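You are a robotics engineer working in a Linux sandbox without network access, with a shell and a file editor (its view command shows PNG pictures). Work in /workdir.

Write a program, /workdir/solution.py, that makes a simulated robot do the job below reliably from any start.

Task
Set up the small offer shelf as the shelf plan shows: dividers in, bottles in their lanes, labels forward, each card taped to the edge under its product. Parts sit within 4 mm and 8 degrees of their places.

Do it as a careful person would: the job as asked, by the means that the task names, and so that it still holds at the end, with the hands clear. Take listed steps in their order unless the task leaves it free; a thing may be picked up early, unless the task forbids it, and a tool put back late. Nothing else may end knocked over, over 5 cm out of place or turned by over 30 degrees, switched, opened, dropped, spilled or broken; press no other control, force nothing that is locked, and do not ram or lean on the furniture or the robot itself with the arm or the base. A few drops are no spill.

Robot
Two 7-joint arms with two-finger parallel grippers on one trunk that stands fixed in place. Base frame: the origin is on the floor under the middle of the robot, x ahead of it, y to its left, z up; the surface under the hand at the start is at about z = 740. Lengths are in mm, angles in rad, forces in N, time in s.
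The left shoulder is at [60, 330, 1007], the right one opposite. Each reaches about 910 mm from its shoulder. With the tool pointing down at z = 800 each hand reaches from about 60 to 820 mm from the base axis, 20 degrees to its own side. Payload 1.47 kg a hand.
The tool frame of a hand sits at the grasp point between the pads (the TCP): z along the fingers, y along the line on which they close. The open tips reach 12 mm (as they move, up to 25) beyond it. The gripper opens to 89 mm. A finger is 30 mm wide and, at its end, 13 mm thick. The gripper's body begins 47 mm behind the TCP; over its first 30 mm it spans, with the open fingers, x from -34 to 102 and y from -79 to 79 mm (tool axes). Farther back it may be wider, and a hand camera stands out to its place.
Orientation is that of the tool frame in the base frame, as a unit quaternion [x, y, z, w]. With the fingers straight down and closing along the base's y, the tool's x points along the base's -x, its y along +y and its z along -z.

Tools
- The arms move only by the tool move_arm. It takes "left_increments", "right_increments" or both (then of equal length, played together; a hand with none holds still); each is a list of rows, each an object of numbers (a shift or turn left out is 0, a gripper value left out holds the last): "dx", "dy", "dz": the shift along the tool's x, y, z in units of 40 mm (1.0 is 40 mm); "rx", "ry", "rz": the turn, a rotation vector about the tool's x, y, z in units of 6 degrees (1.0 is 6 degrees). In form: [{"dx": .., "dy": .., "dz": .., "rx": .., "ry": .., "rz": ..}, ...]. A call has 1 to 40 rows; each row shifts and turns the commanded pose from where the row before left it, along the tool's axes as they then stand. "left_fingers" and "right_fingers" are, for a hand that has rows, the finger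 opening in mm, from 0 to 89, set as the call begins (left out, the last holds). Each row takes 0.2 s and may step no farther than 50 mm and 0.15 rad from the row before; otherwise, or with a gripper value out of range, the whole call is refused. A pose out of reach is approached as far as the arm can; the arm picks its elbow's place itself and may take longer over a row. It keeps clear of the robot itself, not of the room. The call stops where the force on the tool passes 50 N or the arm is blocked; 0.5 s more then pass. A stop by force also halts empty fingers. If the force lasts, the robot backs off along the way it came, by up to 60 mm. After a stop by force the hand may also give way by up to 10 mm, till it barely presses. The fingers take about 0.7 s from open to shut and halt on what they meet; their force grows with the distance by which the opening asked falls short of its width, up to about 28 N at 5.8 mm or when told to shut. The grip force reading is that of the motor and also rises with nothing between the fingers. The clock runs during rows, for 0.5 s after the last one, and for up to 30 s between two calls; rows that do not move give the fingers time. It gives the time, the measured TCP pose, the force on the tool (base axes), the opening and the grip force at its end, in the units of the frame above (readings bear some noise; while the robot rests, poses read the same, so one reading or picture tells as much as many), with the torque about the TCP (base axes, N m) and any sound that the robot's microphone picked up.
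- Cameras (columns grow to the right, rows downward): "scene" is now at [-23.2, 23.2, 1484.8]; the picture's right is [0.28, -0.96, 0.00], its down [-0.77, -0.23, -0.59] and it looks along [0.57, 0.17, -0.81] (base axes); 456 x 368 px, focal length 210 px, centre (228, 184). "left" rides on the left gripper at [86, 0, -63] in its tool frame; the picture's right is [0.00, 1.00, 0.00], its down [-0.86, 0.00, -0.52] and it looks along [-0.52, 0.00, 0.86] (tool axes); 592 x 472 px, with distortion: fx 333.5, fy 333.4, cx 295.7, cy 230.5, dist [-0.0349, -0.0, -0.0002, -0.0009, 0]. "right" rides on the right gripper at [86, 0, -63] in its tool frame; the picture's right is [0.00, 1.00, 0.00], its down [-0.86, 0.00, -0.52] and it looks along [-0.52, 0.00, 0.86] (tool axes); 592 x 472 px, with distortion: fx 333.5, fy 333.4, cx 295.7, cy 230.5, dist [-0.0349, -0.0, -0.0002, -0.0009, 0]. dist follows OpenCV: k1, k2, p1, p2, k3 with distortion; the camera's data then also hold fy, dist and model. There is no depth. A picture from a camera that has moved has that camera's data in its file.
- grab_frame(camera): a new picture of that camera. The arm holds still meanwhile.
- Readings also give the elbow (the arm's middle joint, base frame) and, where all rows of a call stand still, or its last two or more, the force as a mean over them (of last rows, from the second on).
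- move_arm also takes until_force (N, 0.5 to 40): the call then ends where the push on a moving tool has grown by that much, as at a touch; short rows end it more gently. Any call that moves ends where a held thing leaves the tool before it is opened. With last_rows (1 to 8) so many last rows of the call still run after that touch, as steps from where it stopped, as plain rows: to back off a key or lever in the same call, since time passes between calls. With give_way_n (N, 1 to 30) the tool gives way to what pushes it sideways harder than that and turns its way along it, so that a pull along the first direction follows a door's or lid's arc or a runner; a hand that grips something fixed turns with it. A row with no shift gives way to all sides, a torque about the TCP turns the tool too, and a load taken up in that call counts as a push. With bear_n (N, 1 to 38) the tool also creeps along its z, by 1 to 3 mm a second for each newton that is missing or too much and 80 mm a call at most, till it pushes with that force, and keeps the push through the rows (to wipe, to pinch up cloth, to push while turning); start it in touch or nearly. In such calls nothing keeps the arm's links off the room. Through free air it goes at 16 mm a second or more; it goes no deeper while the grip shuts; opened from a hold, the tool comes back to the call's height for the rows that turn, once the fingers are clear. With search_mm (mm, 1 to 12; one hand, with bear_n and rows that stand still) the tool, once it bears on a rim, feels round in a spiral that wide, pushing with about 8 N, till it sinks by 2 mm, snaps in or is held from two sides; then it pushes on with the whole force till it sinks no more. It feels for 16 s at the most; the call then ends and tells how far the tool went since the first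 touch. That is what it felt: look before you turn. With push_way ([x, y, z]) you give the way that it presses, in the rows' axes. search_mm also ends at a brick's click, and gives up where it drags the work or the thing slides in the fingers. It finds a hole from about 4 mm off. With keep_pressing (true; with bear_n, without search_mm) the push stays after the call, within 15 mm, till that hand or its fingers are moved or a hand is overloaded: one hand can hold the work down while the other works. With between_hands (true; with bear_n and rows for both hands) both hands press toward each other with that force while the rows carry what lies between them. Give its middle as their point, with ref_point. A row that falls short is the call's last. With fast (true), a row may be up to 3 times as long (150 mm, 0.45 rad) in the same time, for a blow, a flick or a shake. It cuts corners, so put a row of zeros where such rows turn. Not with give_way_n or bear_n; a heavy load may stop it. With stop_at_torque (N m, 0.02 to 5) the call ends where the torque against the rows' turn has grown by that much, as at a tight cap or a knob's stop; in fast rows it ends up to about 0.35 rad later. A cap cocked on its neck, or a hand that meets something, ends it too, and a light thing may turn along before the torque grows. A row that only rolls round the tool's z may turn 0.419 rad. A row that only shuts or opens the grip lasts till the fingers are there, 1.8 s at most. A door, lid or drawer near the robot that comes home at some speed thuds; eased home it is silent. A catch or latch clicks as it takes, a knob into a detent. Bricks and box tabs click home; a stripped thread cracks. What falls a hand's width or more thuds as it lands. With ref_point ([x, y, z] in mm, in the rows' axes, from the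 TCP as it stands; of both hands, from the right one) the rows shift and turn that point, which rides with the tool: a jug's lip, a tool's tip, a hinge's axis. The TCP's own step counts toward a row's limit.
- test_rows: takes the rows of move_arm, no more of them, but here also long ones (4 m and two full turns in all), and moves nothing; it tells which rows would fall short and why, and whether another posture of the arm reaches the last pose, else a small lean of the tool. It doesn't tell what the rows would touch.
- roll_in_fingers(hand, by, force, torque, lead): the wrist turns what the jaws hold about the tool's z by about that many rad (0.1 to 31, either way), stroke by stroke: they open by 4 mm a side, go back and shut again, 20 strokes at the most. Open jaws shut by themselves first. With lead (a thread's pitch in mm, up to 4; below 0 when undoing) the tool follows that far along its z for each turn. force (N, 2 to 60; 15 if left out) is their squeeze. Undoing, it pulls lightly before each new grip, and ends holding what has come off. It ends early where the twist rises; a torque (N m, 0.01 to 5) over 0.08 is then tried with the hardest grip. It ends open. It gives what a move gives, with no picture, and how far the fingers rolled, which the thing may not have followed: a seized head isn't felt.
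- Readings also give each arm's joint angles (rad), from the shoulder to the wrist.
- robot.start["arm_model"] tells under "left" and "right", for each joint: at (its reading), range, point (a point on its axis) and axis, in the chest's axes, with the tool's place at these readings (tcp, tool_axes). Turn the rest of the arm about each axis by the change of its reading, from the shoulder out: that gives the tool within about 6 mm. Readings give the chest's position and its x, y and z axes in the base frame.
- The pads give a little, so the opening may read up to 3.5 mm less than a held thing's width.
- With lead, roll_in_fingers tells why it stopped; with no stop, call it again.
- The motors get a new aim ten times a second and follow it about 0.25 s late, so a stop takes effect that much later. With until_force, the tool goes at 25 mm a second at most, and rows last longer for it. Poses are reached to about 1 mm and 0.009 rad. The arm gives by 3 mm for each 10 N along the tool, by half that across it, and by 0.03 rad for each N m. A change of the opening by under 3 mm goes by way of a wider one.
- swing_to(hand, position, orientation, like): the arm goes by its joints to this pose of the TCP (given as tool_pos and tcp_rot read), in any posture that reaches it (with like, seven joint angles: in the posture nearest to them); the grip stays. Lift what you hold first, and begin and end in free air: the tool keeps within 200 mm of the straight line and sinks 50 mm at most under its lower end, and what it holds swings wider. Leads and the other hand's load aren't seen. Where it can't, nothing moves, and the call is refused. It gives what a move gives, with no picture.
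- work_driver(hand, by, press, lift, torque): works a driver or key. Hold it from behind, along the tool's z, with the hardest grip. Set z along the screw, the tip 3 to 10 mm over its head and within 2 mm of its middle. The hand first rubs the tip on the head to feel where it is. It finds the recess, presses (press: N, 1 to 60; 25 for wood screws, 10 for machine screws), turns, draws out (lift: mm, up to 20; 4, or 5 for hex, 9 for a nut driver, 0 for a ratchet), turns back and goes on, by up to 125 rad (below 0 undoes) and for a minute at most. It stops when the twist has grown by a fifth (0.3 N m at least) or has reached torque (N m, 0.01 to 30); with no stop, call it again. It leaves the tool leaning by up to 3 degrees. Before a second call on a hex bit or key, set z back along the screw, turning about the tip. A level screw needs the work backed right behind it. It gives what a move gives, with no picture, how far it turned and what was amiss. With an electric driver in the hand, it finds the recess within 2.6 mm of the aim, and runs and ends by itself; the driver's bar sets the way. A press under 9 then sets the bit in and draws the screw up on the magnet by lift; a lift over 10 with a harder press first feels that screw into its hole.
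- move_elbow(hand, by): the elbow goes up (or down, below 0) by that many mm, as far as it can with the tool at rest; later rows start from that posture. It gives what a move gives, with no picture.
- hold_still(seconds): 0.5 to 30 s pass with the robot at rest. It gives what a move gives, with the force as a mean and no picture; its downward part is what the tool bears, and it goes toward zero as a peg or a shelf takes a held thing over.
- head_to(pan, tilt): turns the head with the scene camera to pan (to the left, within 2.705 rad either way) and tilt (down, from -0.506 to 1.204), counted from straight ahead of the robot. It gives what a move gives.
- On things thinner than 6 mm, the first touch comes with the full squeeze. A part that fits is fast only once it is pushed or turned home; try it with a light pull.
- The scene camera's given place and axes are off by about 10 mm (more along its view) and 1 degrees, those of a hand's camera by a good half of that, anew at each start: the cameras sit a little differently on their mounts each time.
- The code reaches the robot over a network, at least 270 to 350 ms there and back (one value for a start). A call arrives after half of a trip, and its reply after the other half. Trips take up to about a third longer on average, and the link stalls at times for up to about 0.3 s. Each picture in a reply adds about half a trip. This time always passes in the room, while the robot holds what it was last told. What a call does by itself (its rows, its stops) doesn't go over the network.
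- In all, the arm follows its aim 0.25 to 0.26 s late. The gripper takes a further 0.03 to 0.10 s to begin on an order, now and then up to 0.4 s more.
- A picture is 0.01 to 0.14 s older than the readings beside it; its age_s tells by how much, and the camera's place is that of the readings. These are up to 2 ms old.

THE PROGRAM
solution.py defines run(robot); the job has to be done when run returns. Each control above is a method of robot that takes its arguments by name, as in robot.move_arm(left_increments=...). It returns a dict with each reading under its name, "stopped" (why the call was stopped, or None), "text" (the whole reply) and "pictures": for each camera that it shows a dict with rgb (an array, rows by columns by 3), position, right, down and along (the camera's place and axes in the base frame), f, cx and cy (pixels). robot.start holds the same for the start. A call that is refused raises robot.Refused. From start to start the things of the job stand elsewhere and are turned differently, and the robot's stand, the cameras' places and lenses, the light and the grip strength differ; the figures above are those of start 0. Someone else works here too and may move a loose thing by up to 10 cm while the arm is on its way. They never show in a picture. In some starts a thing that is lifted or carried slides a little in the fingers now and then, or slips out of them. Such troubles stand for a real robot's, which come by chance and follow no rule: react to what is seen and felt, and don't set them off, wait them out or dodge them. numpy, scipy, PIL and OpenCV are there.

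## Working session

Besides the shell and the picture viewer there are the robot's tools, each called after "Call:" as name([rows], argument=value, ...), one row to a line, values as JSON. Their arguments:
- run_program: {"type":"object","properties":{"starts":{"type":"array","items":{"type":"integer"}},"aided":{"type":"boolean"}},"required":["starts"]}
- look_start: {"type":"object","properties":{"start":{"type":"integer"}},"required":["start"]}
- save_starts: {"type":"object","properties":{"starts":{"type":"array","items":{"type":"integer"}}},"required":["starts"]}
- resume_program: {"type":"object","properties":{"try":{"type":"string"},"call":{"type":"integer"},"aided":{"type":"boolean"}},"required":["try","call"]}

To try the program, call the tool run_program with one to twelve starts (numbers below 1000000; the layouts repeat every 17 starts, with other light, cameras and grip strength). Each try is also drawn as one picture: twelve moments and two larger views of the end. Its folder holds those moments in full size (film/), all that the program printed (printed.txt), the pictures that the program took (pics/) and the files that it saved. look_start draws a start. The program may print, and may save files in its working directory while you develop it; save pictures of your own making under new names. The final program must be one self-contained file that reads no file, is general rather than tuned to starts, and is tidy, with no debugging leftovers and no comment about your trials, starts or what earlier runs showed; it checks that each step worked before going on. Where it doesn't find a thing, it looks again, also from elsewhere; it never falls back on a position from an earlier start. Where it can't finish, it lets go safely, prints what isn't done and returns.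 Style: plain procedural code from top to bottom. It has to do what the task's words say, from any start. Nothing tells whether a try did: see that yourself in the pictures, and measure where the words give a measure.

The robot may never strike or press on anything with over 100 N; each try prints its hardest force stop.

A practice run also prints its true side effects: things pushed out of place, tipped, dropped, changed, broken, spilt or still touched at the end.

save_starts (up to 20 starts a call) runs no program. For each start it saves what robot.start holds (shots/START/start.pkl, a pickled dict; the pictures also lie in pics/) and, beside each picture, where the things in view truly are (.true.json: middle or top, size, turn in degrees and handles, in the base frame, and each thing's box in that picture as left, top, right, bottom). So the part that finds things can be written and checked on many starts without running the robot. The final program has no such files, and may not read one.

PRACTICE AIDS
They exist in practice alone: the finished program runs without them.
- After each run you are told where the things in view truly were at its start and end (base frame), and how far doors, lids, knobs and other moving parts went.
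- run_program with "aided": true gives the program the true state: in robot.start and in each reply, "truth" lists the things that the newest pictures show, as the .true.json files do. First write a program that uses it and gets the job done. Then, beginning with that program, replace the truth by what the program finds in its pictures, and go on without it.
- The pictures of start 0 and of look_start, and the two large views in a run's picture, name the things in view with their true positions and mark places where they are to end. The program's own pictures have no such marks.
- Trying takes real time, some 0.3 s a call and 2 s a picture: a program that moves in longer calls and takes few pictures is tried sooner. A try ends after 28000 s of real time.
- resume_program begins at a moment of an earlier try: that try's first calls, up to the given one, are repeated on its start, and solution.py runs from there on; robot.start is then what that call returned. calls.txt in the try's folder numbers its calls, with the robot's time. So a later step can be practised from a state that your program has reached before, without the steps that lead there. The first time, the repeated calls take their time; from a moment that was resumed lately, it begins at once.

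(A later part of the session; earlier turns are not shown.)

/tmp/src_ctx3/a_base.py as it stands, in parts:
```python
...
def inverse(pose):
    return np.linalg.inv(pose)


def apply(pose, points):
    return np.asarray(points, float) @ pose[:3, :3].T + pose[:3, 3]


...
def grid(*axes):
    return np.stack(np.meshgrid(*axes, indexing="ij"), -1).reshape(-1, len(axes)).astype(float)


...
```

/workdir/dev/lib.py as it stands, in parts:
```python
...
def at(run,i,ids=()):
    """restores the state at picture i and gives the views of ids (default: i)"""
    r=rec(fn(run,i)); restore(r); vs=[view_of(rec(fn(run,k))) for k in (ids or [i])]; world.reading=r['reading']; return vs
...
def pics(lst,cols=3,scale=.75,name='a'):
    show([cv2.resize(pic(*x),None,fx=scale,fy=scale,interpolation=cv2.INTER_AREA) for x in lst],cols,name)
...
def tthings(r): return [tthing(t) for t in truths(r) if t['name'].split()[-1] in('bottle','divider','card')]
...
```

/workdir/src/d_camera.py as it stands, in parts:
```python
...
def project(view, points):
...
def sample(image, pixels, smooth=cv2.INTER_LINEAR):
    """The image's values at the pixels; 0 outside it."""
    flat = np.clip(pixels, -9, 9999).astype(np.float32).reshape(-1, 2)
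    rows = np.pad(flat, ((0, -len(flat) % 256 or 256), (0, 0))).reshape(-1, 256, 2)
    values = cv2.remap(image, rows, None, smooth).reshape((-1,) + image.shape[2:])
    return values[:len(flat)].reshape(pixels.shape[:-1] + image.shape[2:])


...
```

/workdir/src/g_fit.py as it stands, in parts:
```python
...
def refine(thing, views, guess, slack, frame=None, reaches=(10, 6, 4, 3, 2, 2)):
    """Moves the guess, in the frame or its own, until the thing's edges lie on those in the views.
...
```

```bash
cd /workdir && cat src/i_handle.py src/j_job.py; cat dev/lib.py dev/tail_log.py; cat build.sh
```

```text
# ---------------------------------------------------------------- taking things

def name_of(thing):
    return "divider" if thing.kind == "divider" else f"{thing.product} {thing.kind}"


def holds(hand):
    width = world.grasp[hand].width
    return max(width - 4.5, 0.45 * width) <= world.reading[hand + "_width"] <= 1.05 * width + 1.5


def check_hold(hand):
    if not holds(hand):
        raise RuntimeError(f"the {name_of(world.load[hand])} is not between the fingers")


def load_pose(hand):
    return pose_of(hand) @ inverse(world.grasp[hand].pose)


def backed_off(hand, pose):
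    """The pose drawn back along the fingers, as far as the arm reaches."""
    poses = [pose @ shift(0, 0, -back) for back in (60, 50, 42, 35)]
    return next((each for each in poses if stretch(hand, each) < 642), poses[-1])


def grip(hand, thing, grasp, goal):
    """Goes in along the fingers and shuts them; the pads centre the thing and set it square to themselves."""
    near = goal @ shift(0, 0, -min(12 if thing.kind == "card" else 42, distance(world.aim[hand], goal)))
    must(glide(hand, near))
    settle(hand, near, 1.5)
    if grasp.width > 50 and thing.kind == "divider":
        if glide(hand, goal @ shift(0, 0, 5), 2.0, until_force=3):
            must(glide(hand, world.aim[hand] @ shift(0, 0, -3.5)))
    else:
        must(glide(hand, goal, 5.0, until_force=5))
        settle(hand, goal, 0.7 if thing.kind == "card" else 1.0)
    set_fingers(hand, 0)
    off = inverse(thing.pose @ grasp.pose) @ pose_of(hand)
    gripped = grasp.pose @ shift(off[0, 3], 0, off[2, 3]) @ turn(0, rotation_vector(off)[1], 0)
    world.load[hand], world.grasp[hand] = thing, SimpleNamespace(**{**vars(grasp), "pose": gripped})
    thing.views = []
    check_hold(hand)


def take(hand, thing, grasp):
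    """Grips the thing and lifts it clear of what it stands on or in."""
    travel(hand, backed_off(hand, reach_for(hand, thing, thing.pose, grasp)), grasp.width + grasp.play)
    confirm(thing, [photograph(hand)])
    grip(hand, thing, grasp, reach_for(hand, thing, thing.pose, grasp))
    if thing.kind == "card" and thing.pose[2, 3] > world.shelf[2, 3]:
        must(nudge(hand, -12 * world.shelf[:3, 0], 2.0))
    must(nudge(hand, (0, 0, LIFT[thing.kind]), 8.0))
    check_hold(hand)


def inspect_load(hand, views):
    """Finds from the views how the thing sits in the fingers now; gives how far it has slid, in mm."""
    thing, guess, pads = world.load[hand], load_pose(hand), pose_of(hand) @ shift(0, 0, 13)
    slack = np.array([20, 0.7, 20, 0.3, 0.3, 0.3] if thing.kind == "bottle" else [20, 0.7, 20, 0.01, 0.5, 0.01])
    if thing.kind != "bottle" and len(views) < 2 and world.grasp[hand].width < 50:
        return 0.0
    spins = (0, 0.2, -0.2) if thing.kind == "bottle" else (0,)
    fit = best_fit(thing, views, [guess @ turn(0, 0, spin) for spin in spins], slack, pads, lead=0.04)
    if fit.share < 0.7:
        slid = [shift(0, 0, -down) @ pads @ turn(0, swing, 0) @ inverse(pads) @ guess
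                for down in (0, 8, 16, 25) for swing in (0, 0.15, -0.15, 0.35, -0.35, 0.6, -0.6)]
        fit = best_fit(thing, views, slid, slack, pads, lead=0.08)
    note("load", thing, fit, guess)
    if fit.share < 0.45 or fit.expected.sum() < 85:
        return 0.0
    world.grasp[hand].pose = inverse(fit.pose) @ pose_of(hand)
    return distance(guess, fit.pose) + 50 * angle_between(guess, fit.pose)


def hand_over(hand):
    """Passes a divider that was picked up askew to the other hand, which grips it by the top edge."""
    thing, other = world.load[hand], OTHER[hand]
    inspect_load(hand, [photograph(hand)])
    for place, grasp in meetings(hand)[:12]:
        poses = way_to(hand, place @ world.grasp[hand].pose)
        if poses is not None:
            break
    else:
        raise RuntimeError("the hands find no place to meet")
    must(play(hand, poses, rest=3))
    check_hold(hand)
    travel(other, backed_off(other, load_pose(hand) @ grasp.pose), grasp.width + grasp.play)
    inspect_load(hand, [photograph(hand), photograph(other)])
    thing.pose = load_pose(hand)
    grip(other, thing, grasp, thing.pose @ grasp.pose)
    release(hand)
    return other


# ---------------------------------------------------------------- leaving things

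def release(hand):
    set_fingers(hand, world.grasp[hand].width + 12)
    world.load[hand] = None
    must(glide(hand, backed_off(hand, world.aim[hand]), 12.0))


def stand_bottle(hand, place, watch):
    """Lowers the bottle until it stands, and again with a correction if it is not then in its place."""
    for _ in range(3):
        above = shift(0, 0, load_pose(hand)[2, 3] - place[2, 3]) @ place @ world.grasp[hand].pose
        must(glide(hand, above))
        settle(hand, above, 0.9)
        nudge(hand, (0, 0, place[2, 3] + 7 - load_pose(hand)[2, 3]), 4.0, until_force=2.5) or nudge(hand, (0, 0, -13), 1.0, until_force=2.5)
        check_hold(hand)
        inspect_load(hand, watch())
        if distance(load_pose(hand), place) < 2.4 and angle_between(load_pose(hand), place) < 0.05:
            return
        must(nudge(hand, (0, 0, 10)))
    raise RuntimeError("the bottle does not come to stand in its place")


def insert_divider(hand, place, watch):
    """Lowers the divider into its slot, feeling for it a little to each side if it meets the deck."""
    glide(hand, shift(0, 0, 18) @ place @ world.grasp[hand].pose, 5.0, until_force=5)
    for across, along in ((0, 0), (0, 1.5), (0, -1.5), (1.2, 0), (-1.2, 0), (0, 3), (0, -3)):
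        check_hold(hand)
        inspect_load(hand, watch())
        seated = place @ world.grasp[hand].pose
        above = shift(*place[:3, :3] @ (across, along, 15)) @ seated
        must(glide(hand, above, 8.0))
        settle(hand, above, 0.6)
        nudge(hand, (0, 0, -19), 1.5, until_force=5)
        check_hold(hand)
        if pose_of(hand)[2, 3] - seated[2, 3] < 4:
            return
        must(nudge(hand, (0, 0, 5)))
    raise RuntimeError("the divider does not go into its slot")


def stick_card(hand, place, watch):
    """Brings the card's tape against the shelf's edge and presses it flat there."""
    for height in (14, 4, 4):
        above = place @ shift(-6, 0, height) @ world.grasp[hand].pose
        must(glide(hand, above, 8.0))
        settle(hand, above, 1.0)
        check_hold(hand)
        if inspect_load(hand, watch()) < 3 and height < 5:
            break
    before = place @ shift(-5, 0, 0) @ world.grasp[hand].pose
    tips = apply(before, grid((-15, 15), (0,), (25.1,)))[:, 2].min()
    before = shift(0, 0, max(world.shelf[2, 3] + 1.2 - tips, 0)) @ before
    settle(hand, before, 0.6)
    inward = place[:3, 0]
    if not nudge(hand, 11 * inward, 1.0, until_force=5):
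        raise RuntimeError("the card does not meet the shelf's edge")
    if (pose_of(hand)[:3, 3] - before[:3, 3]) @ inward < 2:
        world.grasp[hand].pose = shift(0, 0, 1.5) @ world.grasp[hand].pose
        raise RuntimeError("the card is held off the shelf's edge")
    must(nudge(hand, 2.5 * inward, 1.0, rest=3))
    for _ in range(3):
        twist = world.reading[hand + "_torque"][2]
        note("press", world.reading[hand + "_contact_force"], twist)
        if abs(twist) < 0.12:
            break
        must(glide(hand, world.aim[hand] @ turn(0, 0, -np.clip(0.04 * twist, -0.02, 0.02)), rest=3))
    must(nudge(hand, -1.5 * inward, 1.0))


def set_down(hand, place):
    """Carries the held thing to the place and lets it go there. For a plate, the other hand's camera watches."""
    thing = world.load[hand]
    travel(hand, entry(thing, place, obstacles()) @ world.grasp[hand].pose)
    check_hold(hand)
    cameras = [hand]
    if thing.kind != "bottle" and look_at_face(OTHER[hand], thing, shift(0, 0, 25) @ place, 290.0) is not None:
        cameras.append(OTHER[hand])

    def watch():
        return [photograph(camera) for camera in cameras]

    if inspect_load(hand, watch()) > 8:
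        if effort(hand, thing, place, world.grasp[hand], obstacles(), False) == np.inf:
            raise RuntimeError(f"the {name_of(thing)} has slid too far in the fingers")
        must(glide(hand, entry(thing, place, obstacles()) @ world.grasp[hand].pose, 8.0))
    {"bottle": stand_bottle, "divider": insert_divider, "card": stick_card}[thing.kind](hand, place, watch)
    level = set_level(thing, load_pose(hand))
    thing.pose = load_pose(hand) if level is None else level
    release(hand)
    if thing.kind == "card":
        set_fingers(hand, 0)
        if holds(hand):
            world.load[hand] = thing
            raise RuntimeError(f"the {name_of(thing)} has stuck to a finger")
    confirm(thing, watch(), PLACED[thing.kind])


def retreat(hand):
    """Draws the hand back from whatever it has met."""
    if world.load[hand] is None:
        glide(hand, backed_off(hand, world.aim[hand]), 12.0)
        return
    if world.load[hand].kind == "card":
        nudge(hand, -8 * world.shelf[:3, 0], 2.0)
    nudge(hand, (0, 0, 25), 8.0)


def deliver(hand, wanted):
    """Sets the held thing down in the wanted place or, where that fails, at a stopover."""
    thing, tries = world.load[hand], 0
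    places = [wanted, wanted @ turn(0, 0, np.pi)] * 2 if thing.kind == "divider" else [wanted] * 2
    for place in places + stopovers(thing, load_pose(hand)[:3, 3]):
        if tries < 5 and effort(hand, thing, place, world.grasp[hand], obstacles(), False) < np.inf:
            try:
                return set_down(hand, place)
            except RuntimeError as trouble:
                if world.load[hand] is None or not holds(hand):
                    raise
                report(trouble)
                retreat(hand)
                park(OTHER[hand])
                tries += 1
    raise RuntimeError(f"no place is found for the {name_of(thing)}")


def press_card(thing, hands):
    """Presses the tape home with the fingertips, in the middle and toward both ends."""
    inward, room = world.shelf[:3, 0], obstacles(thing)
    for hand, lean, spin in itertools.product(hands, (0.6, 0.45, 0.3), (0, np.pi)):
        tip = thing.pose @ shift(0, 0, -24) @ turn(0, -lean, 0) @ turn(0, 0, spin) @ DOWN @ shift(-15 * np.cos(spin), 0, -24.5)
        ready, start = shift(*-12 * inward) @ tip, shift(*-32 * inward + (0, 0, 30)) @ tip
        if (all(easy_joints(hand, pose) is not None for pose in (tip, start, ready @ shift(0, 0, -70)))
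                and gaps(carried(hand_balls(46), [ready, start]), room).min() > 8):
            break
    else:
        return
    park(OTHER[hand])
    travel(hand, start, 0)
    for opening in (0, 46):
        must(glide(hand, ready, fingers=opening, rest=4))
        if not nudge(hand, 32 * inward, 2.0, until_force=10):
            raise RuntimeError("the fingertips do not meet the card")
        must(glide(hand, ready, 6.0, rest=0))
    must(glide(hand, ready @ shift(0, 0, -70)))


# ---------------------------------------------------------------- the job

# How far a thing that was just set down, or is checked at the end, is expected to be from where it was left.
PLACED = {"bottle": np.array([10, 10, 0.4, 0.003, 0.003, 0.05]), "divider": np.array([1, 3, 5, 0.05, 0.03, 0.02]),
          "card": np.array([0.5, 10, 10, 0.2, 0.02, 0.02])}


def report(trouble):
    print(f"{world.reading['clock']:.0f} s: {trouble}")


def begin(robot):
    world.robot, world.reading = robot, robot.start
    load_arms(robot.start)
    world.aim = {hand: pose_of(hand) for hand in HANDS}
    world.opening = {hand: world.reading[hand + "_width"] for hand in HANDS}
    world.load, world.grasp = dict.fromkeys(HANDS), dict.fromkeys(HANDS)
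    world.mount = {camera: np.zeros(6) for camera in (*HANDS, "scene")}
    world.shelf, world.plan, world.stands, world.unseen, world.cast = None, None, [], [], {}
    kinds = [("divider", None)] * 5 + [(kind, product) for kind in ("bottle", "bottle", "card") for product in PRODUCTS]
    world.things = [SimpleNamespace(kind=kind, product=product, searches=0, failures=0) for kind, product in kinds]
    for thing in world.things:
        lose(thing, np.array([500.0, 0, TABLE_Z]))


def lay_out():
    """Notes the places that the plan asks for, and the part of the table on which things are known to stand."""
    places = [("divider", None, slot_place(index)) for index in range(5)]
    places += [("bottle", product, bottle_place(lane, x)) for x in BOTTLE_DEPTHS for lane, product in enumerate(world.lanes)]
    places += [("card", product, card_place(lane)) for lane, product in enumerate(world.lanes)]
    world.places = [SimpleNamespace(kind=kind, product=product, pose=pose, failures=0) for kind, product, pose in places]
    spots = [each.pose[:2, 3] for each in world.things + world.places if each.pose is not None]
    world.table = cv2.convexHull(np.array(spots, np.float32))


def sits(thing, place):
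    if thing.pose is None or (thing.kind, thing.product) != (place.kind, place.product):
        return False
    off = inverse(place.pose) @ thing.pose
    off = off @ turn(0, 0, np.pi) if thing.kind == "divider" and off[0, 0] < 0 else off
    return np.abs(apply(off, MIDDLE[thing.kind]) - MIDDLE[thing.kind]).max() < 3.2 and angle_between(off, np.eye(4)) < 0.1


def open_places():
    return [place for place in world.places if not any(sits(thing, place) for thing in world.things)]


def next_move():
    """The thing to move next and its place: dividers from left to right, then bottles from the back, then cards."""
    moves = []
    for place in [place for place in open_places() if place.failures < 6]:
        earlier = world.places[:next(i for i, each in enumerate(world.places) if each is place)]
        if moves and (place.kind == "divider" or place.kind != moves[0][2].kind):
            continue
        if place.kind == "bottle" and any(each is move[2] for each in earlier for move in moves if each.product == place.product):
            continue
        for thing in world.things:
            alike = thing.pose is not None and (thing.kind, thing.product) == (place.kind, place.product)
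            if alike and not any(sits(thing, each) for each in earlier):
                x, y, z = apply(inverse(world.shelf), thing.pose[:3, 3])
                if thing.kind == "divider":
                    rank = min([leg[0] for leg in plan_move(thing, place.pose)], default=50) + 3 * any(sits(thing, each) for each in world.places)
                elif thing.kind == "bottle":
                    rank = -20 * (z > -50 or not stands(thing.pose)) - 10 * (x > 150 and y < 260) + place.pose[1, 3] / 100 + x / 1000
                else:
                    rank = -x / 100
                moves.append((rank + 25 * thing.failures, thing, place))
    return min(moves, key=lambda move: move[0], default=(0, None, None))[1:]


def move_thing(thing, place):
    """Moves the thing one leg toward its place. False if no way is found."""
    if thing.kind != "divider" or not stands(thing.pose):
        study(thing)
    for _, hand, grasp, leg_end in plan_move(thing, place.pose)[:10]:
        park(OTHER[hand])
        start = backed_off(hand, reach_for(hand, thing, thing.pose, grasp))
        if way_to(hand, start, grasp.width + grasp.play) is not None and (leg_end is None or can_carry(hand, thing, grasp, leg_end)):
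            break
    else:
        return False
    take(hand, thing, grasp)
    if leg_end is None:
        hand, leg_end = hand_over(hand), place.pose
        park(OTHER[hand])
    deliver(hand, leg_end)
    if thing.kind == "card" and sits(thing, place):
        press_card(thing, (hand, OTHER[hand]))
    return True


def recover(thing):
    """Empties the hands, setting down what they still hold, and draws them back; the thing is then looked for anew."""
    for hand in HANDS:
        near = pose_of(hand)[:3, 3]
        if world.load[hand] is not None:
            if holds(hand):
                nudge(hand, (0, 0, TABLE_Z + 10 - near[2]), 4.0, until_force=3)
            lose(world.load[hand], near)
            set_fingers(hand, world.grasp[hand].width + 12)
            world.load[hand] = None
        if not is_parked(hand):
            retreat(hand)
            nudge(hand, (0, 0, np.clip(world.shelf[2, 3] + 200 - pose_of(hand)[2, 3], 0, 120)))
    if thing is not None and thing.pose is not None:
        lose(thing, middle_of(thing))


def inspect_shelf():
    """Checks all the things on the shelf from the front and from above."""
    views = []
    for y in (110, -110):
        views += look_round(50, y, ((-250, 0, 190), (-10, 0, 380)))
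    review(views, PLACED)
    for thing, view in itertools.product(world.things, views):
        if thing.kind == "bottle" and thing.pose is not None:
            read_label(thing, view)


def run(robot):
    begin(robot)
    try:
        survey()
    except RuntimeError as trouble:
        report(trouble)
        print("Not done: nothing was set up.")
        return
    lay_out()
    inspected = False
    for _ in range(70):
        thing = place = None
        try:
            if lost_things():
                search()
            thing, place = next_move()
            if thing is None and inspected:
                break
            inspected = thing is None
            if inspected:
                inspect_shelf()
            elif not move_thing(thing, place):
                report(f"no way is found to move the {name_of(thing)}")
                thing.failures += 1
                place.failures += 1
        except RuntimeError as trouble:
            report(trouble)
            recover(thing)
            if place is not None:
                place.failures += 1
    for hand in HANDS:
        poses = way_to(hand, park_pose(hand))
        if poses is not None:
            play(hand, poses)
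    missing = [name_of(place) for place in open_places()]
    print("Not done, out of place: " + ", ".join(missing) if missing else "The shelf is set up.")
import pickle,glob,sys,time,os,json
os.chdir('/workdir')
exec(''.join(open(f).read() for f in sorted(glob.glob('src/[a-z]_*.py'))))
np.set_printoptions(precision=1,suppress=True,linewidth=170)
def note(*a): pass
world.mount={k:np.zeros(6) for k in ('left','right','scene')}; world.unseen=[]; world.cast={}; world.things=[]; world.load=dict.fromkeys(HANDS); world.grasp=dict.fromkeys(HANDS); world.stands=[]; world.plan=None; world.shelf=None
load_arms(pickle.load(open('shots/0/start.pkl','rb')))
def fn(run,i): return 'runs/%s/v%03d.pkl'%(run,i)
def rec(f):
    r=pickle.load(open(f,'rb')); r['picture']['rgb']=cv2.imdecode(r['picture']['rgb'],1); r['file']=f; return r
def restore(r):
    for k,v in r.items():
        if k not in ('picture','camera','truth','call','tag','file'): setattr(world,k,v)
def view_of(r,bal=True):
    keep=getattr(world,'reading',None); world.reading=r['reading']
    v=make_view(r['camera'],r['picture']); v.rec=r
    return balance(v) if bal and world.shelf is not None else v
def at(run,i,ids=()):
    """restores the state at picture i and gives the views of ids (default: i)"""
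    r=rec(fn(run,i)); restore(r); vs=[view_of(rec(fn(run,k))) for k in (ids or [i])]; world.reading=r['reading']; return vs
def show(ims,cols,name='a',gamma=.75):
    h=max(i.shape[0] for i in ims); w=max(i.shape[1] for i in ims)
    ims=[np.repeat(i[...,None],3,2) if i.ndim==2 else i for i in ims]
    ims=[np.pad(255*(np.clip(i,0,255)/255.)**gamma,((0,h-i.shape[0]),(0,w-i.shape[1]),(0,0))).astype(np.uint8) for i in ims]
    while len(ims)%cols: ims.append(ims[0]*0)
    cv2.imwrite('pics/%s.png'%name,np.vstack([np.hstack(ims[i:i+cols]) for i in range(0,len(ims),cols)])[:,:,::-1])
def face(v,T,ys,zs,img=None):
    Z,Y=np.meshgrid(zs,ys,indexing='ij'); P=np.stack([0*Y,Y,Z],-1)
    return sample(v.rgb if img is None else img,project(v,apply(T,P)))
def pic(run,i):
    r=rec(fn(run,i)); im=r['picture']['rgb'].astype(np.float32); im=im*200/np.percentile(im,90)
    im=np.ascontiguousarray(im); cv2.putText(im,'%s v%d %s'%(run[4:],i,r['camera'][0]),(5,16),0,.55,(255,0,255),2); return im
def pics(lst,cols=3,scale=.75,name='a'):
    show([cv2.resize(pic(*x),None,fx=scale,fy=scale,interpolation=cv2.INTER_AREA) for x in lst],cols,name)
def truths(r):
    T=r['truth']; return (T['things'] if isinstance(T,dict) else T) or []
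def tpose(t,deck=844.4):
    yaw=np.radians(t['yaw']); c=t['centre']
    if 'bottle' in t['name']: return upright(c[0],c[1],740 if c[2]<818 else deck if abs(c[2]-921)<1.1 else c[2]-76.5,yaw+np.pi/2)
    if 'divider' in t['name']: return upright(c[0],c[1],803 if c[2]==775 else deck+43 if c[2]==860 else c[2]+27.5,yaw)
    return upright(c[0],c[1],c[2]+32,yaw+np.pi/2)
def tthing(t):
    return SimpleNamespace(kind=t['name'].split()[-1],product=next((p for p in PRODUCTS if p in t['name']),None),pose=tpose(t),truth=t,views=[])
def tthings(r): return [tthing(t) for t in truths(r) if t['name'].split()[-1] in('bottle','divider','card')]
def overlay(v,t,pose,zoom=3,half=70,room=None):
    c=project(v,apply(pose,(0,0,85 if t.kind=='bottle' else -30))).astype(int); im=np.pad(v.rgb,((300,300),(300,300),(0,0)))
    c=np.clip(c,-100,(690,570)); o=c-half
    im=cv2.resize(im[o[1]+300:o[1]+300+2*half,o[0]+300:o[0]+300+2*half],None,fx=zoom,fy=zoom,interpolation=cv2.INTER_CUBIC)
    for rows,_ in outlines(t,v,pose):
        for p in project(v,apply(pose,rows[:,:3])): cv2.circle(im,tuple((((p-o+.5)*zoom-.5)*16).astype(int).tolist()),14,(255,0,0),-1,8,4)
    return im


# ---- development only
import pickle, time, copy
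np.set_printoptions(precision=2, suppress=True, linewidth=170)
LOG = dict(n=0, truth=None, calls=0, focus=None)
def light(t): return SimpleNamespace(**{k: v for k, v in vars(t).items() if k != 'views'}, views=[])
def state():
    d = {k: v for k, v in vars(world).items() if k not in ('robot', 'reading', 'things', 'load', 'dbg', 'arm')}
    d['things'] = [light(t) for t in world.things]
    d['load'] = {h: next((l for l, t in zip(d['things'], world.things) if t is world.load[h]), None) for h in HANDS}
    d['focus'] = next((l for l, t in zip(d['things'], world.things) if t is LOG['focus']), None)
    return d
def out(*a):
    with open('moves.txt', 'a') as o: print(*a, file=o)
def note(what, *a):
    if what in ('confirm', 'review', 'load'):
        t, f = a[:2]; ref = a[2] if what == 'load' else t.pose; e = inverse(ref) @ f.pose
        out('##', 'v%d' % LOG['n'], what, name_of(t), '%.2f' % f.share, f.agree, f.expected, 'd', e[:3, 3], np.degrees(rotation_vector(e)), 'mid', apply(f.pose, MIDDLE[t.kind]))
        if what == 'load' and (distance(ref, f.pose) > 4 or angle_between(ref, f.pose) > .07 or f.share < .5): print('  v%d load' % LOG['n'], name_of(t), '%.2f' % f.share, e[:3, 3].round(), np.degrees(rotation_vector(e)).round())
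    else: out('##', what, *a)
_report = report
def report(trouble):
    print('%.0f s c%d v%d: %s' % (world.reading['clock'], LOG['calls'], LOG['n'], str(trouble)[:110])); out('## TROUBLE', trouble)
    pickle.dump(state(), open('s%03d.pkl' % LOG['calls'], 'wb'))
_move_thing = move_thing
def move_thing(thing, place):
    LOG['focus'] = thing; out('## MOVE', name_of(thing), apply(inverse(world.shelf), thing.pose[:3, 3]), '->', apply(inverse(world.shelf), place.pose[:3, 3]))
    return _move_thing(thing, place)
_locate = locate
def locate(thing, views, anyhow):
    _locate(thing, views, anyhow); f = world.dbg
    out('## locate', 'v%d' % LOG['n'], name_of(thing), f and ('%.2f %.2f' % (f.share, f.likely)), thing.pose is not None and (middle_of(thing).round(1).tolist(), round(np.degrees(tilt_of(thing.pose)))))
    if anyhow or thing.pose is None: print('  v%d locate' % LOG['n'], name_of(thing), 'no' if thing.pose is None else (middle_of(thing).round().tolist(), round(np.degrees(tilt_of(thing.pose)))))
_lay_out = lay_out
def lay_out():
    _lay_out(); pickle.dump(state(), open('survey.pkl', 'wb'))
    if globals().get('ONLY_SURVEY'): raise KeyError('survey only')
_survey = survey
def survey():
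    if not globals().get('RESUME'): return _survey()
    r = pickle.load(open(RESUME, 'rb'))
    for k, v in r.items():
        if k not in ('picture', 'camera', 'truth', 'call', 'tag', 'reading', 'aim', 'opening', 'focus'): setattr(world, k, v)
class Spy:
    def __init__(self, robot):
        self._r = robot; self.start = robot.start; self.Refused = robot.Refused
    def __getattr__(self, name):
        f = getattr(self._r, name)
        def call(**a):
            r = f(**a); LOG['calls'] += 1
            if name == 'grab_frame':
                LOG['n'] += 1; LOG['truth'] = r.get('truth')
                cam = a['camera']
                pic = dict(r['pictures'][cam]); pic['rgb'] = cv2.imencode('.png', pic['rgb'], [cv2.IMWRITE_PNG_COMPRESSION, 1])[1]
                import sys
                tag = []; fr = sys._getframe(1)
                while fr and len(tag) < 9: tag.append(fr.f_code.co_name); fr = fr.f_back
                pickle.dump(dict(state(), camera=cam, picture=pic, truth=r.get('truth'), call=LOG['calls'], tag=tag,
                                 reading={k: v for k, v in world.reading.items() if k not in ('pictures', 'truth', 'arm_model')}), open('v%03d.pkl' % LOG['n'], 'wb'))
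                out(LOG['calls'], 'pic v%d' % LOG['n'], cam, tag[1:4])
            else:
                extra = [l for l in r['text'].split('\n') if not l.startswith(('left_', 'right_', 'clock', 'chest', 'head pan', 'left joints', 'right joints'))]
                for h in [h for h in HANDS if h + '_increments' in a or a.get('hand') == h]:
                    out(LOG['calls'], name, 't=%.1f' % r['clock'], h[0], len(a.get(h + '_increments', [])), np.array(r[h + '_tool_pos']), 'w', r[h + '_width'], 'F', r[h + '_contact_force'],
                        'q', np.array(r[h + '_joint angles']).round(1).tolist(), r['stopped'] or '', extra or '')
            return r
        return call
_run = run
def run(robot):
    t = time.time(); c = time.process_time()
    try:
        _run(Spy(robot))
    except Exception as e:
        import traceback
        print('CRASH', repr(e)[:150], [(f.name, f.lineno) for f in traceback.extract_tb(e.__traceback__)][2:])
    finally:
        pickle.dump(state(), open('end.pkl', 'wb'))
        print('[dev] real %.0f s, cpu %.0f s, calls %d, pictures %d, clock %.0f' % (time.time() - t, time.process_time() - c, LOG['calls'], LOG['n'], world.reading['clock']))
#!/bin/bash
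# build.sh extra-files... : joins src/*.py and the given files into solution.py
cd /workdir && cat src/[a-z]_*.py "$@" > solution.py && python3 -m py_compile solution.py && wc -l solution.py
```

```bash
cd /workdir && ls runs | tr '\n' ' '; du -sh runs; df -h /workdir | tail -1; for s in 2 3 4 5 6 7 8 9 10 11 12 13; do echo "== $s"; cut -c1-150 runs/021_start$s/printed.txt | grep -v "load\|locate" | head -14; done
```

```text
002_start1 003_start0 004_start0 005_start0 006_start0 007_start0 008_start0 009_start0 010_start0 011_start0 012_start0 013_start0 013_start13 013_start2 014_start0 014_start1 014_start4 015_start0 015_start1 015_start4 016_start10 016_start11 016_start13 016_start14 016_start16 016_start2 016_start3 016_start5 016_start6 016_start7 016_start8 016_start9 017_start0 017_start6 018_start0 018_start6 019_start0 019_start1 020_start17 020_start18 021_start10 021_start11 021_start12 021_start13 021_start2 021_start3 021_start4 021_start5 021_start6 021_start7 021_start8 021_start9 022_start0 2.7G	runs
/dev/vda        252G  4.5G   77G   6% /
== 2
427 s c160 v49: a move was stopped: stopped in row 8 (right hand): the held thing left the tool; the commanded pose is now the
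558 s c214 v62: a move was stopped: stopped in row 32 (right hand): the held thing left the tool; the commanded pose is now th
1036 s c420 v109: the bottle does not come to stand in its place
1064 s c439 v113: the bottle does not come to stand in its place
1095 s c458 v117: the bottle does not come to stand in its place
1123 s c476 v121: the bottle does not come to stand in its place
1150 s c494 v125: the bottle does not come to stand in its place
1152 s c495 v125: no place is found for the floor wash bottle
The shelf is set up.
[dev] real 3101 s, cpu 219 s, calls 720, pictures 181, clock 1650
== 3
877 s c334 v93: a move was stopped: stopped in row 13 (left hand): the held thing left the tool; the commanded pose is now the
908 s c345 v97: no way is found to move the floor wash bottle
913 s c347 v98: no way is found to move the floor wash bottle
917 s c349 v99: no way is found to move the floor wash bottle
921 s c351 v100: no way is found to move the floor wash bottle
926 s c353 v101: no way is found to move the floor wash bottle
1176 s c464 v124: the toilet gel card is not where it was
Not done, out of place: floor wash bottle
[dev] real 2743 s, cpu 201 s, calls 579, pictures 153, clock 1456
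== 4
714 s c250 v78: no way is found to move the bath cleaner bottle
749 s c253 v79: the left hand finds no free way
1018 s c366 v105: the bottle does not come to stand in its place
1355 s c522 v143: the bath cleaner card is not where it was
The shelf is set up.
[dev] real 2940 s, cpu 290 s, calls 587, pictures 161, clock 1519
== 5
640 s c251 v72: the bottle does not come to stand in its place
669 s c270 v76: the bottle does not come to stand in its place
705 s c292 v80: the bottle does not come to stand in its place
739 s c315 v84: the bottle does not come to stand in its place
771 s c336 v88: the bottle does not come to stand in its place
773 s c337 v88: no place is found for the toilet gel bottle
1449 s c627 v155: the bath cleaner card is not where it was
Not done, out of place: bath cleaner card
[dev] real 3361 s, cpu 249 s, calls 756, pictures 207, clock 1833
== 6
575 s c208 v63: the bottle does not come to stand in its place
610 s c228 v67: the bottle does not come to stand in its place
The shelf is set up.
[dev] real 3064 s, cpu 195 s, calls 655, pictures 161, clock 1597
== 7
== 8
495 s c185 v58: a move was stopped: stopped in row 7 (left hand): the held thing left the tool; the commanded pose is now the 
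609 s c225 v67: the bottle does not come to stand in its place
648 s c244 v71: the bottle does not come to stand in its place
1140 s c439 v117: no way is found to move the surface cleaner card
1265 s c484 v128: the left hand finds no free way
1286 s c486 v128: the left hand finds no free way
1305 s c488 v128: the left hand finds no free way
1323 s c490 v128: the left hand finds no free way
1340 s c492 v128: the left hand finds no free way
1355 s c494 v128: the left hand finds no free way
1365 s c496 v128: the left hand finds no free way
1397 s c498 v128: the left hand finds no free way
1430 s c500 v128: the left hand finds no free way
1463 s c502 v128: the left hand finds no free way
== 9
The shelf is set up.
[dev] real 2679 s, cpu 191 s, calls 544, pictures 144, clock 1378
== 10
== 11
231 s c54 v17: a move was stopped: stopped in row 10 (left hand): the force on the tool changed by as much as was asked; the 
281 s c68 v21: a move was stopped: stopped in row 10 (left hand): the force on the tool changed by as much as was asked; the 
331 s c82 v25: a move was stopped: stopped in row 10 (left hand): the force on the tool changed by as much as was asked; the 
381 s c96 v29: a move was stopped: stopped in row 10 (left hand): the force on the tool changed by as much as was asked; the 
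434 s c111 v33: a move was stopped: stopped in row 10 (left hand): the force on the tool changed by as much as was asked; the 
486 s c126 v37: a move was stopped: stopped in row 10 (left hand): the force on the tool changed by as much as was asked; the 
538 s c141 v41: a move was stopped: stopped in row 10 (left hand): the force on the tool changed by as much as was asked; the 
590 s c156 v45: a move was stopped: stopped in row 10 (left hand): the force on the tool changed by as much as was asked; the 
642 s c171 v49: a move was stopped: stopped in row 10 (left hand): the force on the tool changed by as much as was asked; the 
700 s c185 v53: a move was stopped: stopped in row 10 (left hand): the force on the tool changed by as much as was asked; the 
752 s c200 v57: a move was stopped: stopped in row 10 (left hand): the force on the tool changed by as much as was asked; the 
804 s c215 v61: a move was stopped: stopped in row 10 (left hand): the force on the tool changed by as much as was asked; the 
1083 s c335 v97: a move was stopped: stopped in row 7 (left hand): the held thing left the tool; the commanded pose is now the 
Not done, out of place: divider, divider
== 12
206 s c50 v17: a move was stopped: stopped in row 2 (right hand): the force on the tool changed by as much as was asked; the 
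236 s c64 v21: a move was stopped: stopped in row 2 (right hand): the force on the tool changed by as much as was asked; the 
265 s c77 v25: a move was stopped: stopped in row 2 (right hand): the force on the tool changed by as much as was asked; the 
294 s c90 v29: a move was stopped: stopped in row 3 (right hand): the force on the tool changed by as much as was asked; the 
325 s c105 v33: a move was stopped: stopped in row 3 (right hand): the force on the tool changed by as much as was asked; the 
354 s c118 v37: a move was stopped: stopped in row 3 (right hand): the force on the tool changed by as much as was asked; the 
701 s c280 v83: the bottle does not come to stand in its place
732 s c299 v87: the bottle does not come to stand in its place
Not done, out of place: divider
[dev] real 3083 s, cpu 224 s, calls 702, pictures 176, clock 1630
== 13
237 s c56 v17: a move was stopped: stopped in row 11 (left hand): the held thing left the tool; the commanded pose is now the
509 s c174 v54: no way is found to move the divider
516 s c177 v55: no way is found to move the divider
519 s c179 v56: no way is found to move the divider
527 s c181 v57: no way is found to move the divider
534 s c184 v58: no way is found to move the divider
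538 s c186 v59: no way is found to move the divider
612 s c210 v65: no way is found to move the floor wash bottle
640 s c221 v67: the toilet gel bottle is not between the fingers
865 s c311 v88: a move was stopped: stopped in row 7 (left hand): the held thing left the tool; the commanded pose is now the 
1090 s c396 v109: no way is found to move the floor wash bottle
1094 s c398 v110: no way is found to move the floor wash bottle
1098 s c400 v111: no way is found to move the floor wash bottle
1101 s c402 v112: no way is found to move the floor wash bottle
```

View /workdir/start0/pics/000_scene.png

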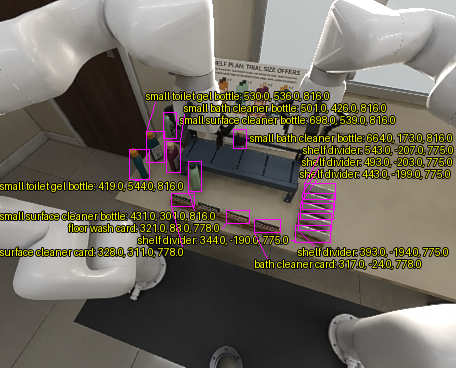

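```bash
cd /workdir && export OMP_NUM_THREADS=1 OPENBLAS_NUM_THREADS=1 && cat > dev/t1.py <<'EOF'
exec(open('dev/lib.py').read())
ims=[]
for run in ['021_start2','021_start5','021_start9','021_start10','021_start3','021_start12']:
    fs=sorted(glob.glob('runs/%s/v*.pkl'%run))[:20]
    ids=[i+1 for i,f in enumerate(fs) if 'survey' in pickle.load(open(f,'rb'))['tag']]
    print(run,ids)
    ims+= [(run,i) for i in ids[-3:]]
pics(ims,3,.7)
EOF
python3 dev/t1.py
```

```text
021_start2 [1, 2, 3, 4, 5, 6, 7, 8, 9, 10, 11, 12, 13, 14, 15, 16]
021_start5 [1, 2, 3, 4, 5, 6, 7, 8, 9, 10, 11, 12, 13, 14, 15, 16]
021_start9 [1, 2, 3, 4, 5, 6, 7, 8, 9, 10, 11, 12, 13, 14, 15, 16]
021_start10 [1, 2, 3, 4, 5, 6, 7, 8, 9, 10, 11, 12, 13, 14, 15, 16]
021_start3 [1, 2, 3, 4, 5, 6, 7, 8, 9, 10, 11, 12, 13, 14, 15, 16]
021_start12 [1, 2, 3, 4, 5, 6, 7, 8, 9, 10, 11, 12, 13, 14, 15, 16]
```

View /workdir/pics/a.png

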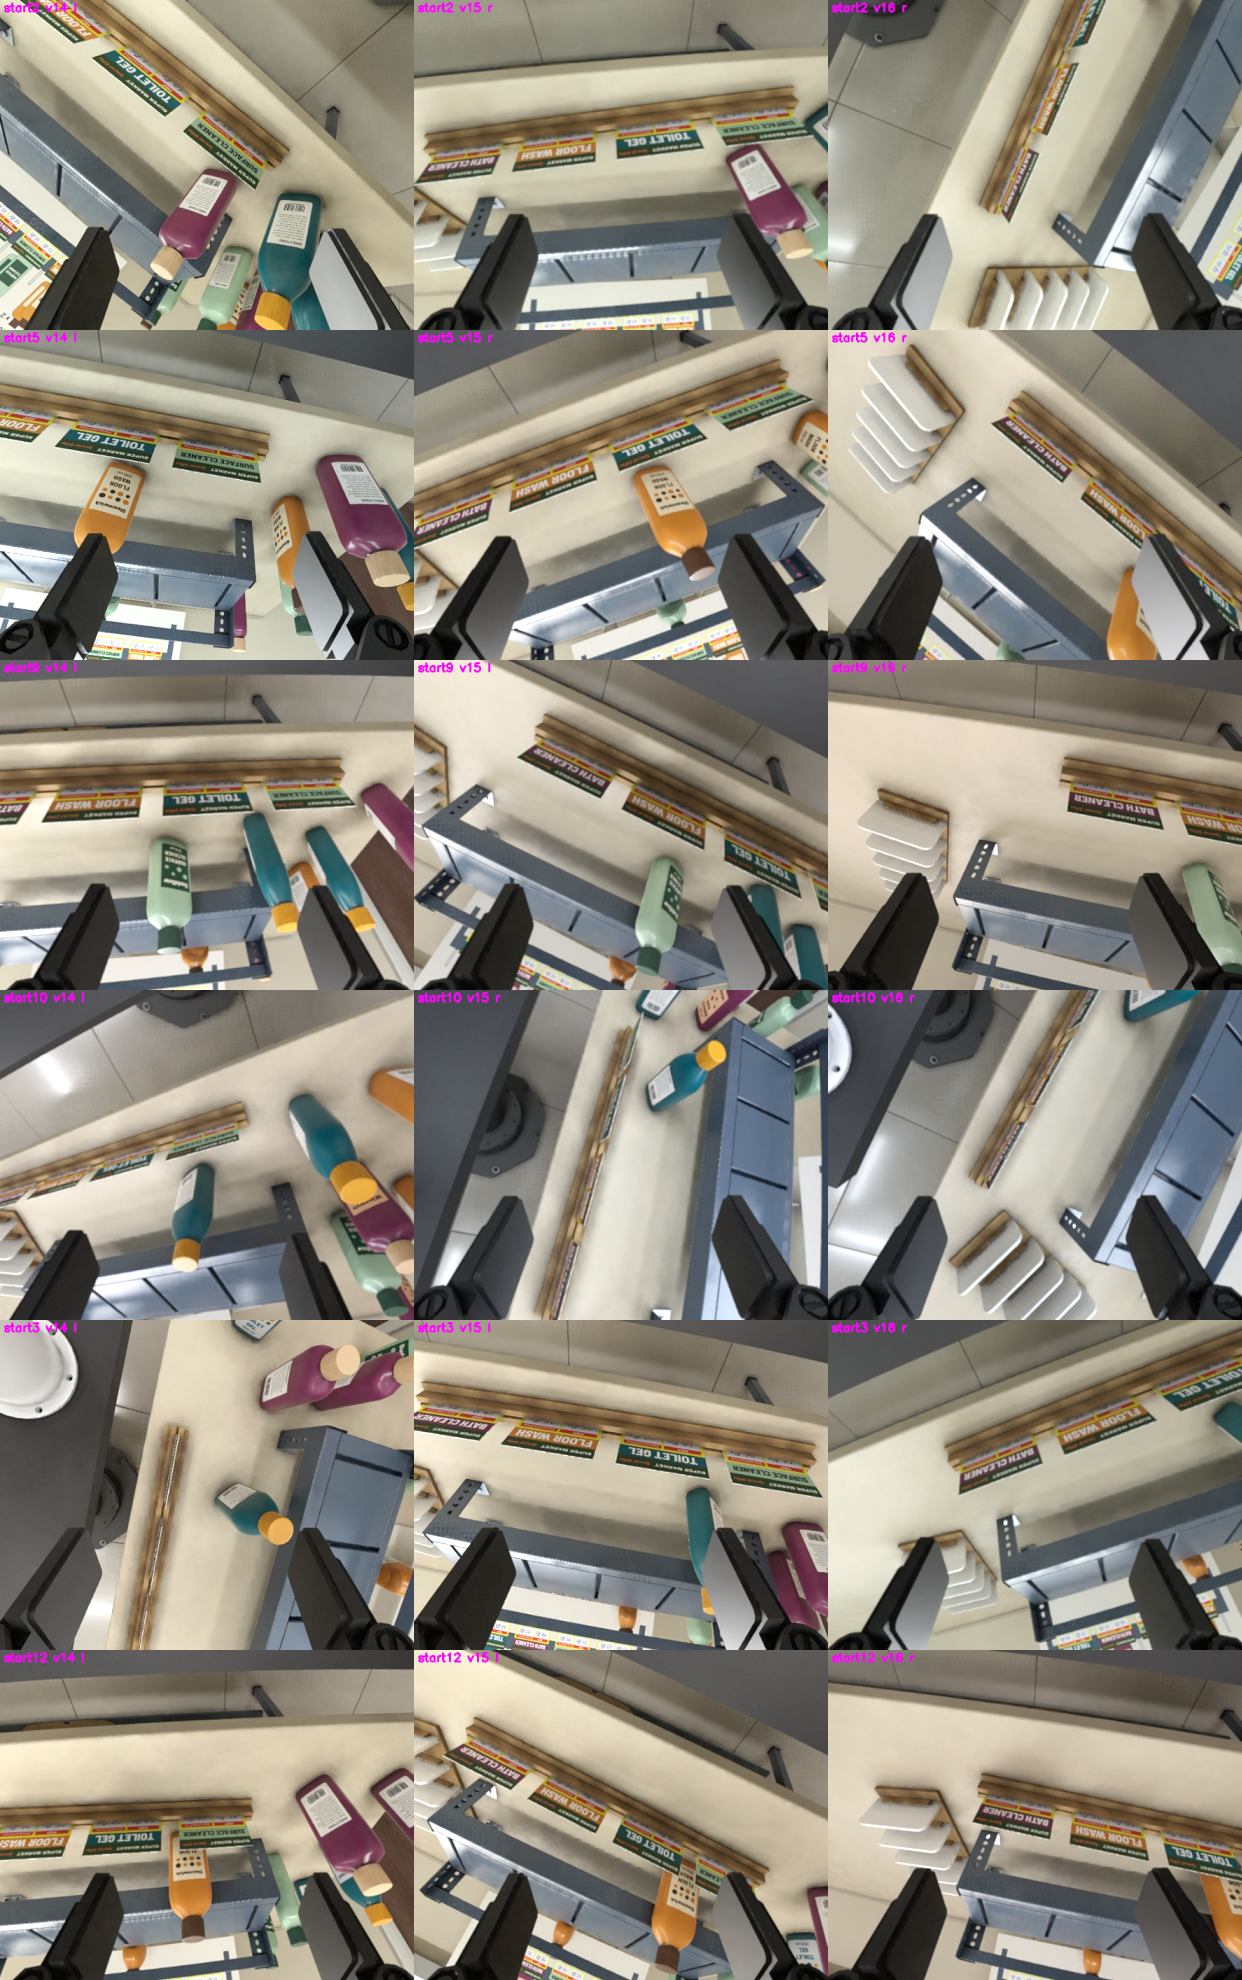

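```bash
cd /workdir && export OMP_NUM_THREADS=1 OPENBLAS_NUM_THREADS=1 && cat dev/ed.py && cat > dev/t1.py <<'EOF'
exec(open('dev/lib.py').read())
import collections
D=collections.defaultdict(list)
for run in sorted(glob.glob('runs/02[01]_start*')):
    run=run[5:]
    fs=sorted(glob.glob('runs/%s/v*.pkl'%run))
    for i in [14,15,16]:
        v,=at(run,i)
        for t in tthings(v.rec):
            if t.kind!='card': continue
            e=apply(inverse(t.pose),v.eye)-(0,0,-23); facing=-e[0]/np.linalg.norm(e)
            if facing<.25: continue
            f=refine(t,[v],t.pose,np.array([1,1,.4,.003,.04,.02]),reaches=(3,2,2))
            if f.share<.5 or f.expected.sum()<60: continue
            px=project(v,apply(f.pose,grid((0,),range(-42,43,2),np.arange(-29,-18,1.5))))
            ok=sample(v.clear,px)>.99
            if ok.mean()<.9: continue
            c=sample(cv2.GaussianBlur(v.rgb,(0,0),.7),px[ok])+1
            hsv=cv2.cvtColor(c[None].astype(np.float32),cv2.COLOR_RGB2HSV)[0]; hsv[:,0]=(hsv[:,0]+90)%360-90
            m=cv2.cvtColor(np.median(c,0)[None,None].astype(np.float32),cv2.COLOR_RGB2HSV)[0,0]; m[0]=(m[0]+90)%360-90
            D[t.product].append([facing,*m,*np.percentile(hsv[:,0],(15,85)),*np.percentile(hsv[:,1],(25,75)),*np.percentile(hsv[:,2],(15,85))])
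np.set_printoptions(precision=2)
for p,a in D.items():
    a=np.array(a); print(p,len(a)); print(np.percentile(a,(0,10,50,90,100),axis=0))
EOF
python3 dev/t1.py
```

```text
def sub(f,a,b):
    f='/workdir/'+(f if '/' in f else __import__('glob').glob('src/'+f+'*',root_dir='/workdir')[0])
    s=open(f).read(); assert s.count(a)==1,(f,a,s.count(a)); open(f,'w').write(s.replace(a,b))
surface cleaner 22
[[  0.31  96.83   0.19  63.47  89.57 101.31   0.19   0.22  36.71  82.55]
 [  0.45 103.1    0.2   75.27  99.81 106.92   0.19   0.23  45.9   93.27]
 [  0.61 116.53   0.22  89.77 111.71 121.6    0.21   0.25  57.56 109.31]
 [  0.75 122.08   0.24 102.82 116.93 126.34   0.23   0.28  75.53 126.92]
 [  0.84 125.35   0.26 107.12 120.75 128.02   0.24   0.29  81.03 131.96]]
floor wash 29
[[  0.26  26.44   0.28 104.98  25.66  28.81   0.17   0.41  89.53 117.51]
 [  0.57  27.76   0.3  114.72  25.96  29.76   0.2    0.43  97.92 131.93]
 [  0.65  29.12   0.34 142.35  27.39  31.4    0.22   0.51 124.35 161.29]
 [  0.74  31.33   0.38 166.38  28.53  34.98   0.27   0.56 145.87 182.39]
 [  0.8   31.72   0.43 185.7   28.89  37.41   0.32   0.6  158.21 217.65]]
bath cleaner 23
[[  0.27 -30.54   0.13  81.52 -33.67 -25.93   0.08   0.21  49.64 107.38]
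 [  0.49 -20.55   0.14  88.96 -28.67 -17.69   0.09   0.23  56.13 121.47]
 [  0.62 -11.14   0.18 110.42 -20.48   4.37   0.11   0.33  71.76 145.31]
 [  0.7   -3.86   0.22 127.22 -14.4   13.01   0.13   0.39  89.38 164.67]
 [  0.79   1.25   0.23 136.07 -13.07  21.39   0.15   0.41  99.67 188.9 ]]
```

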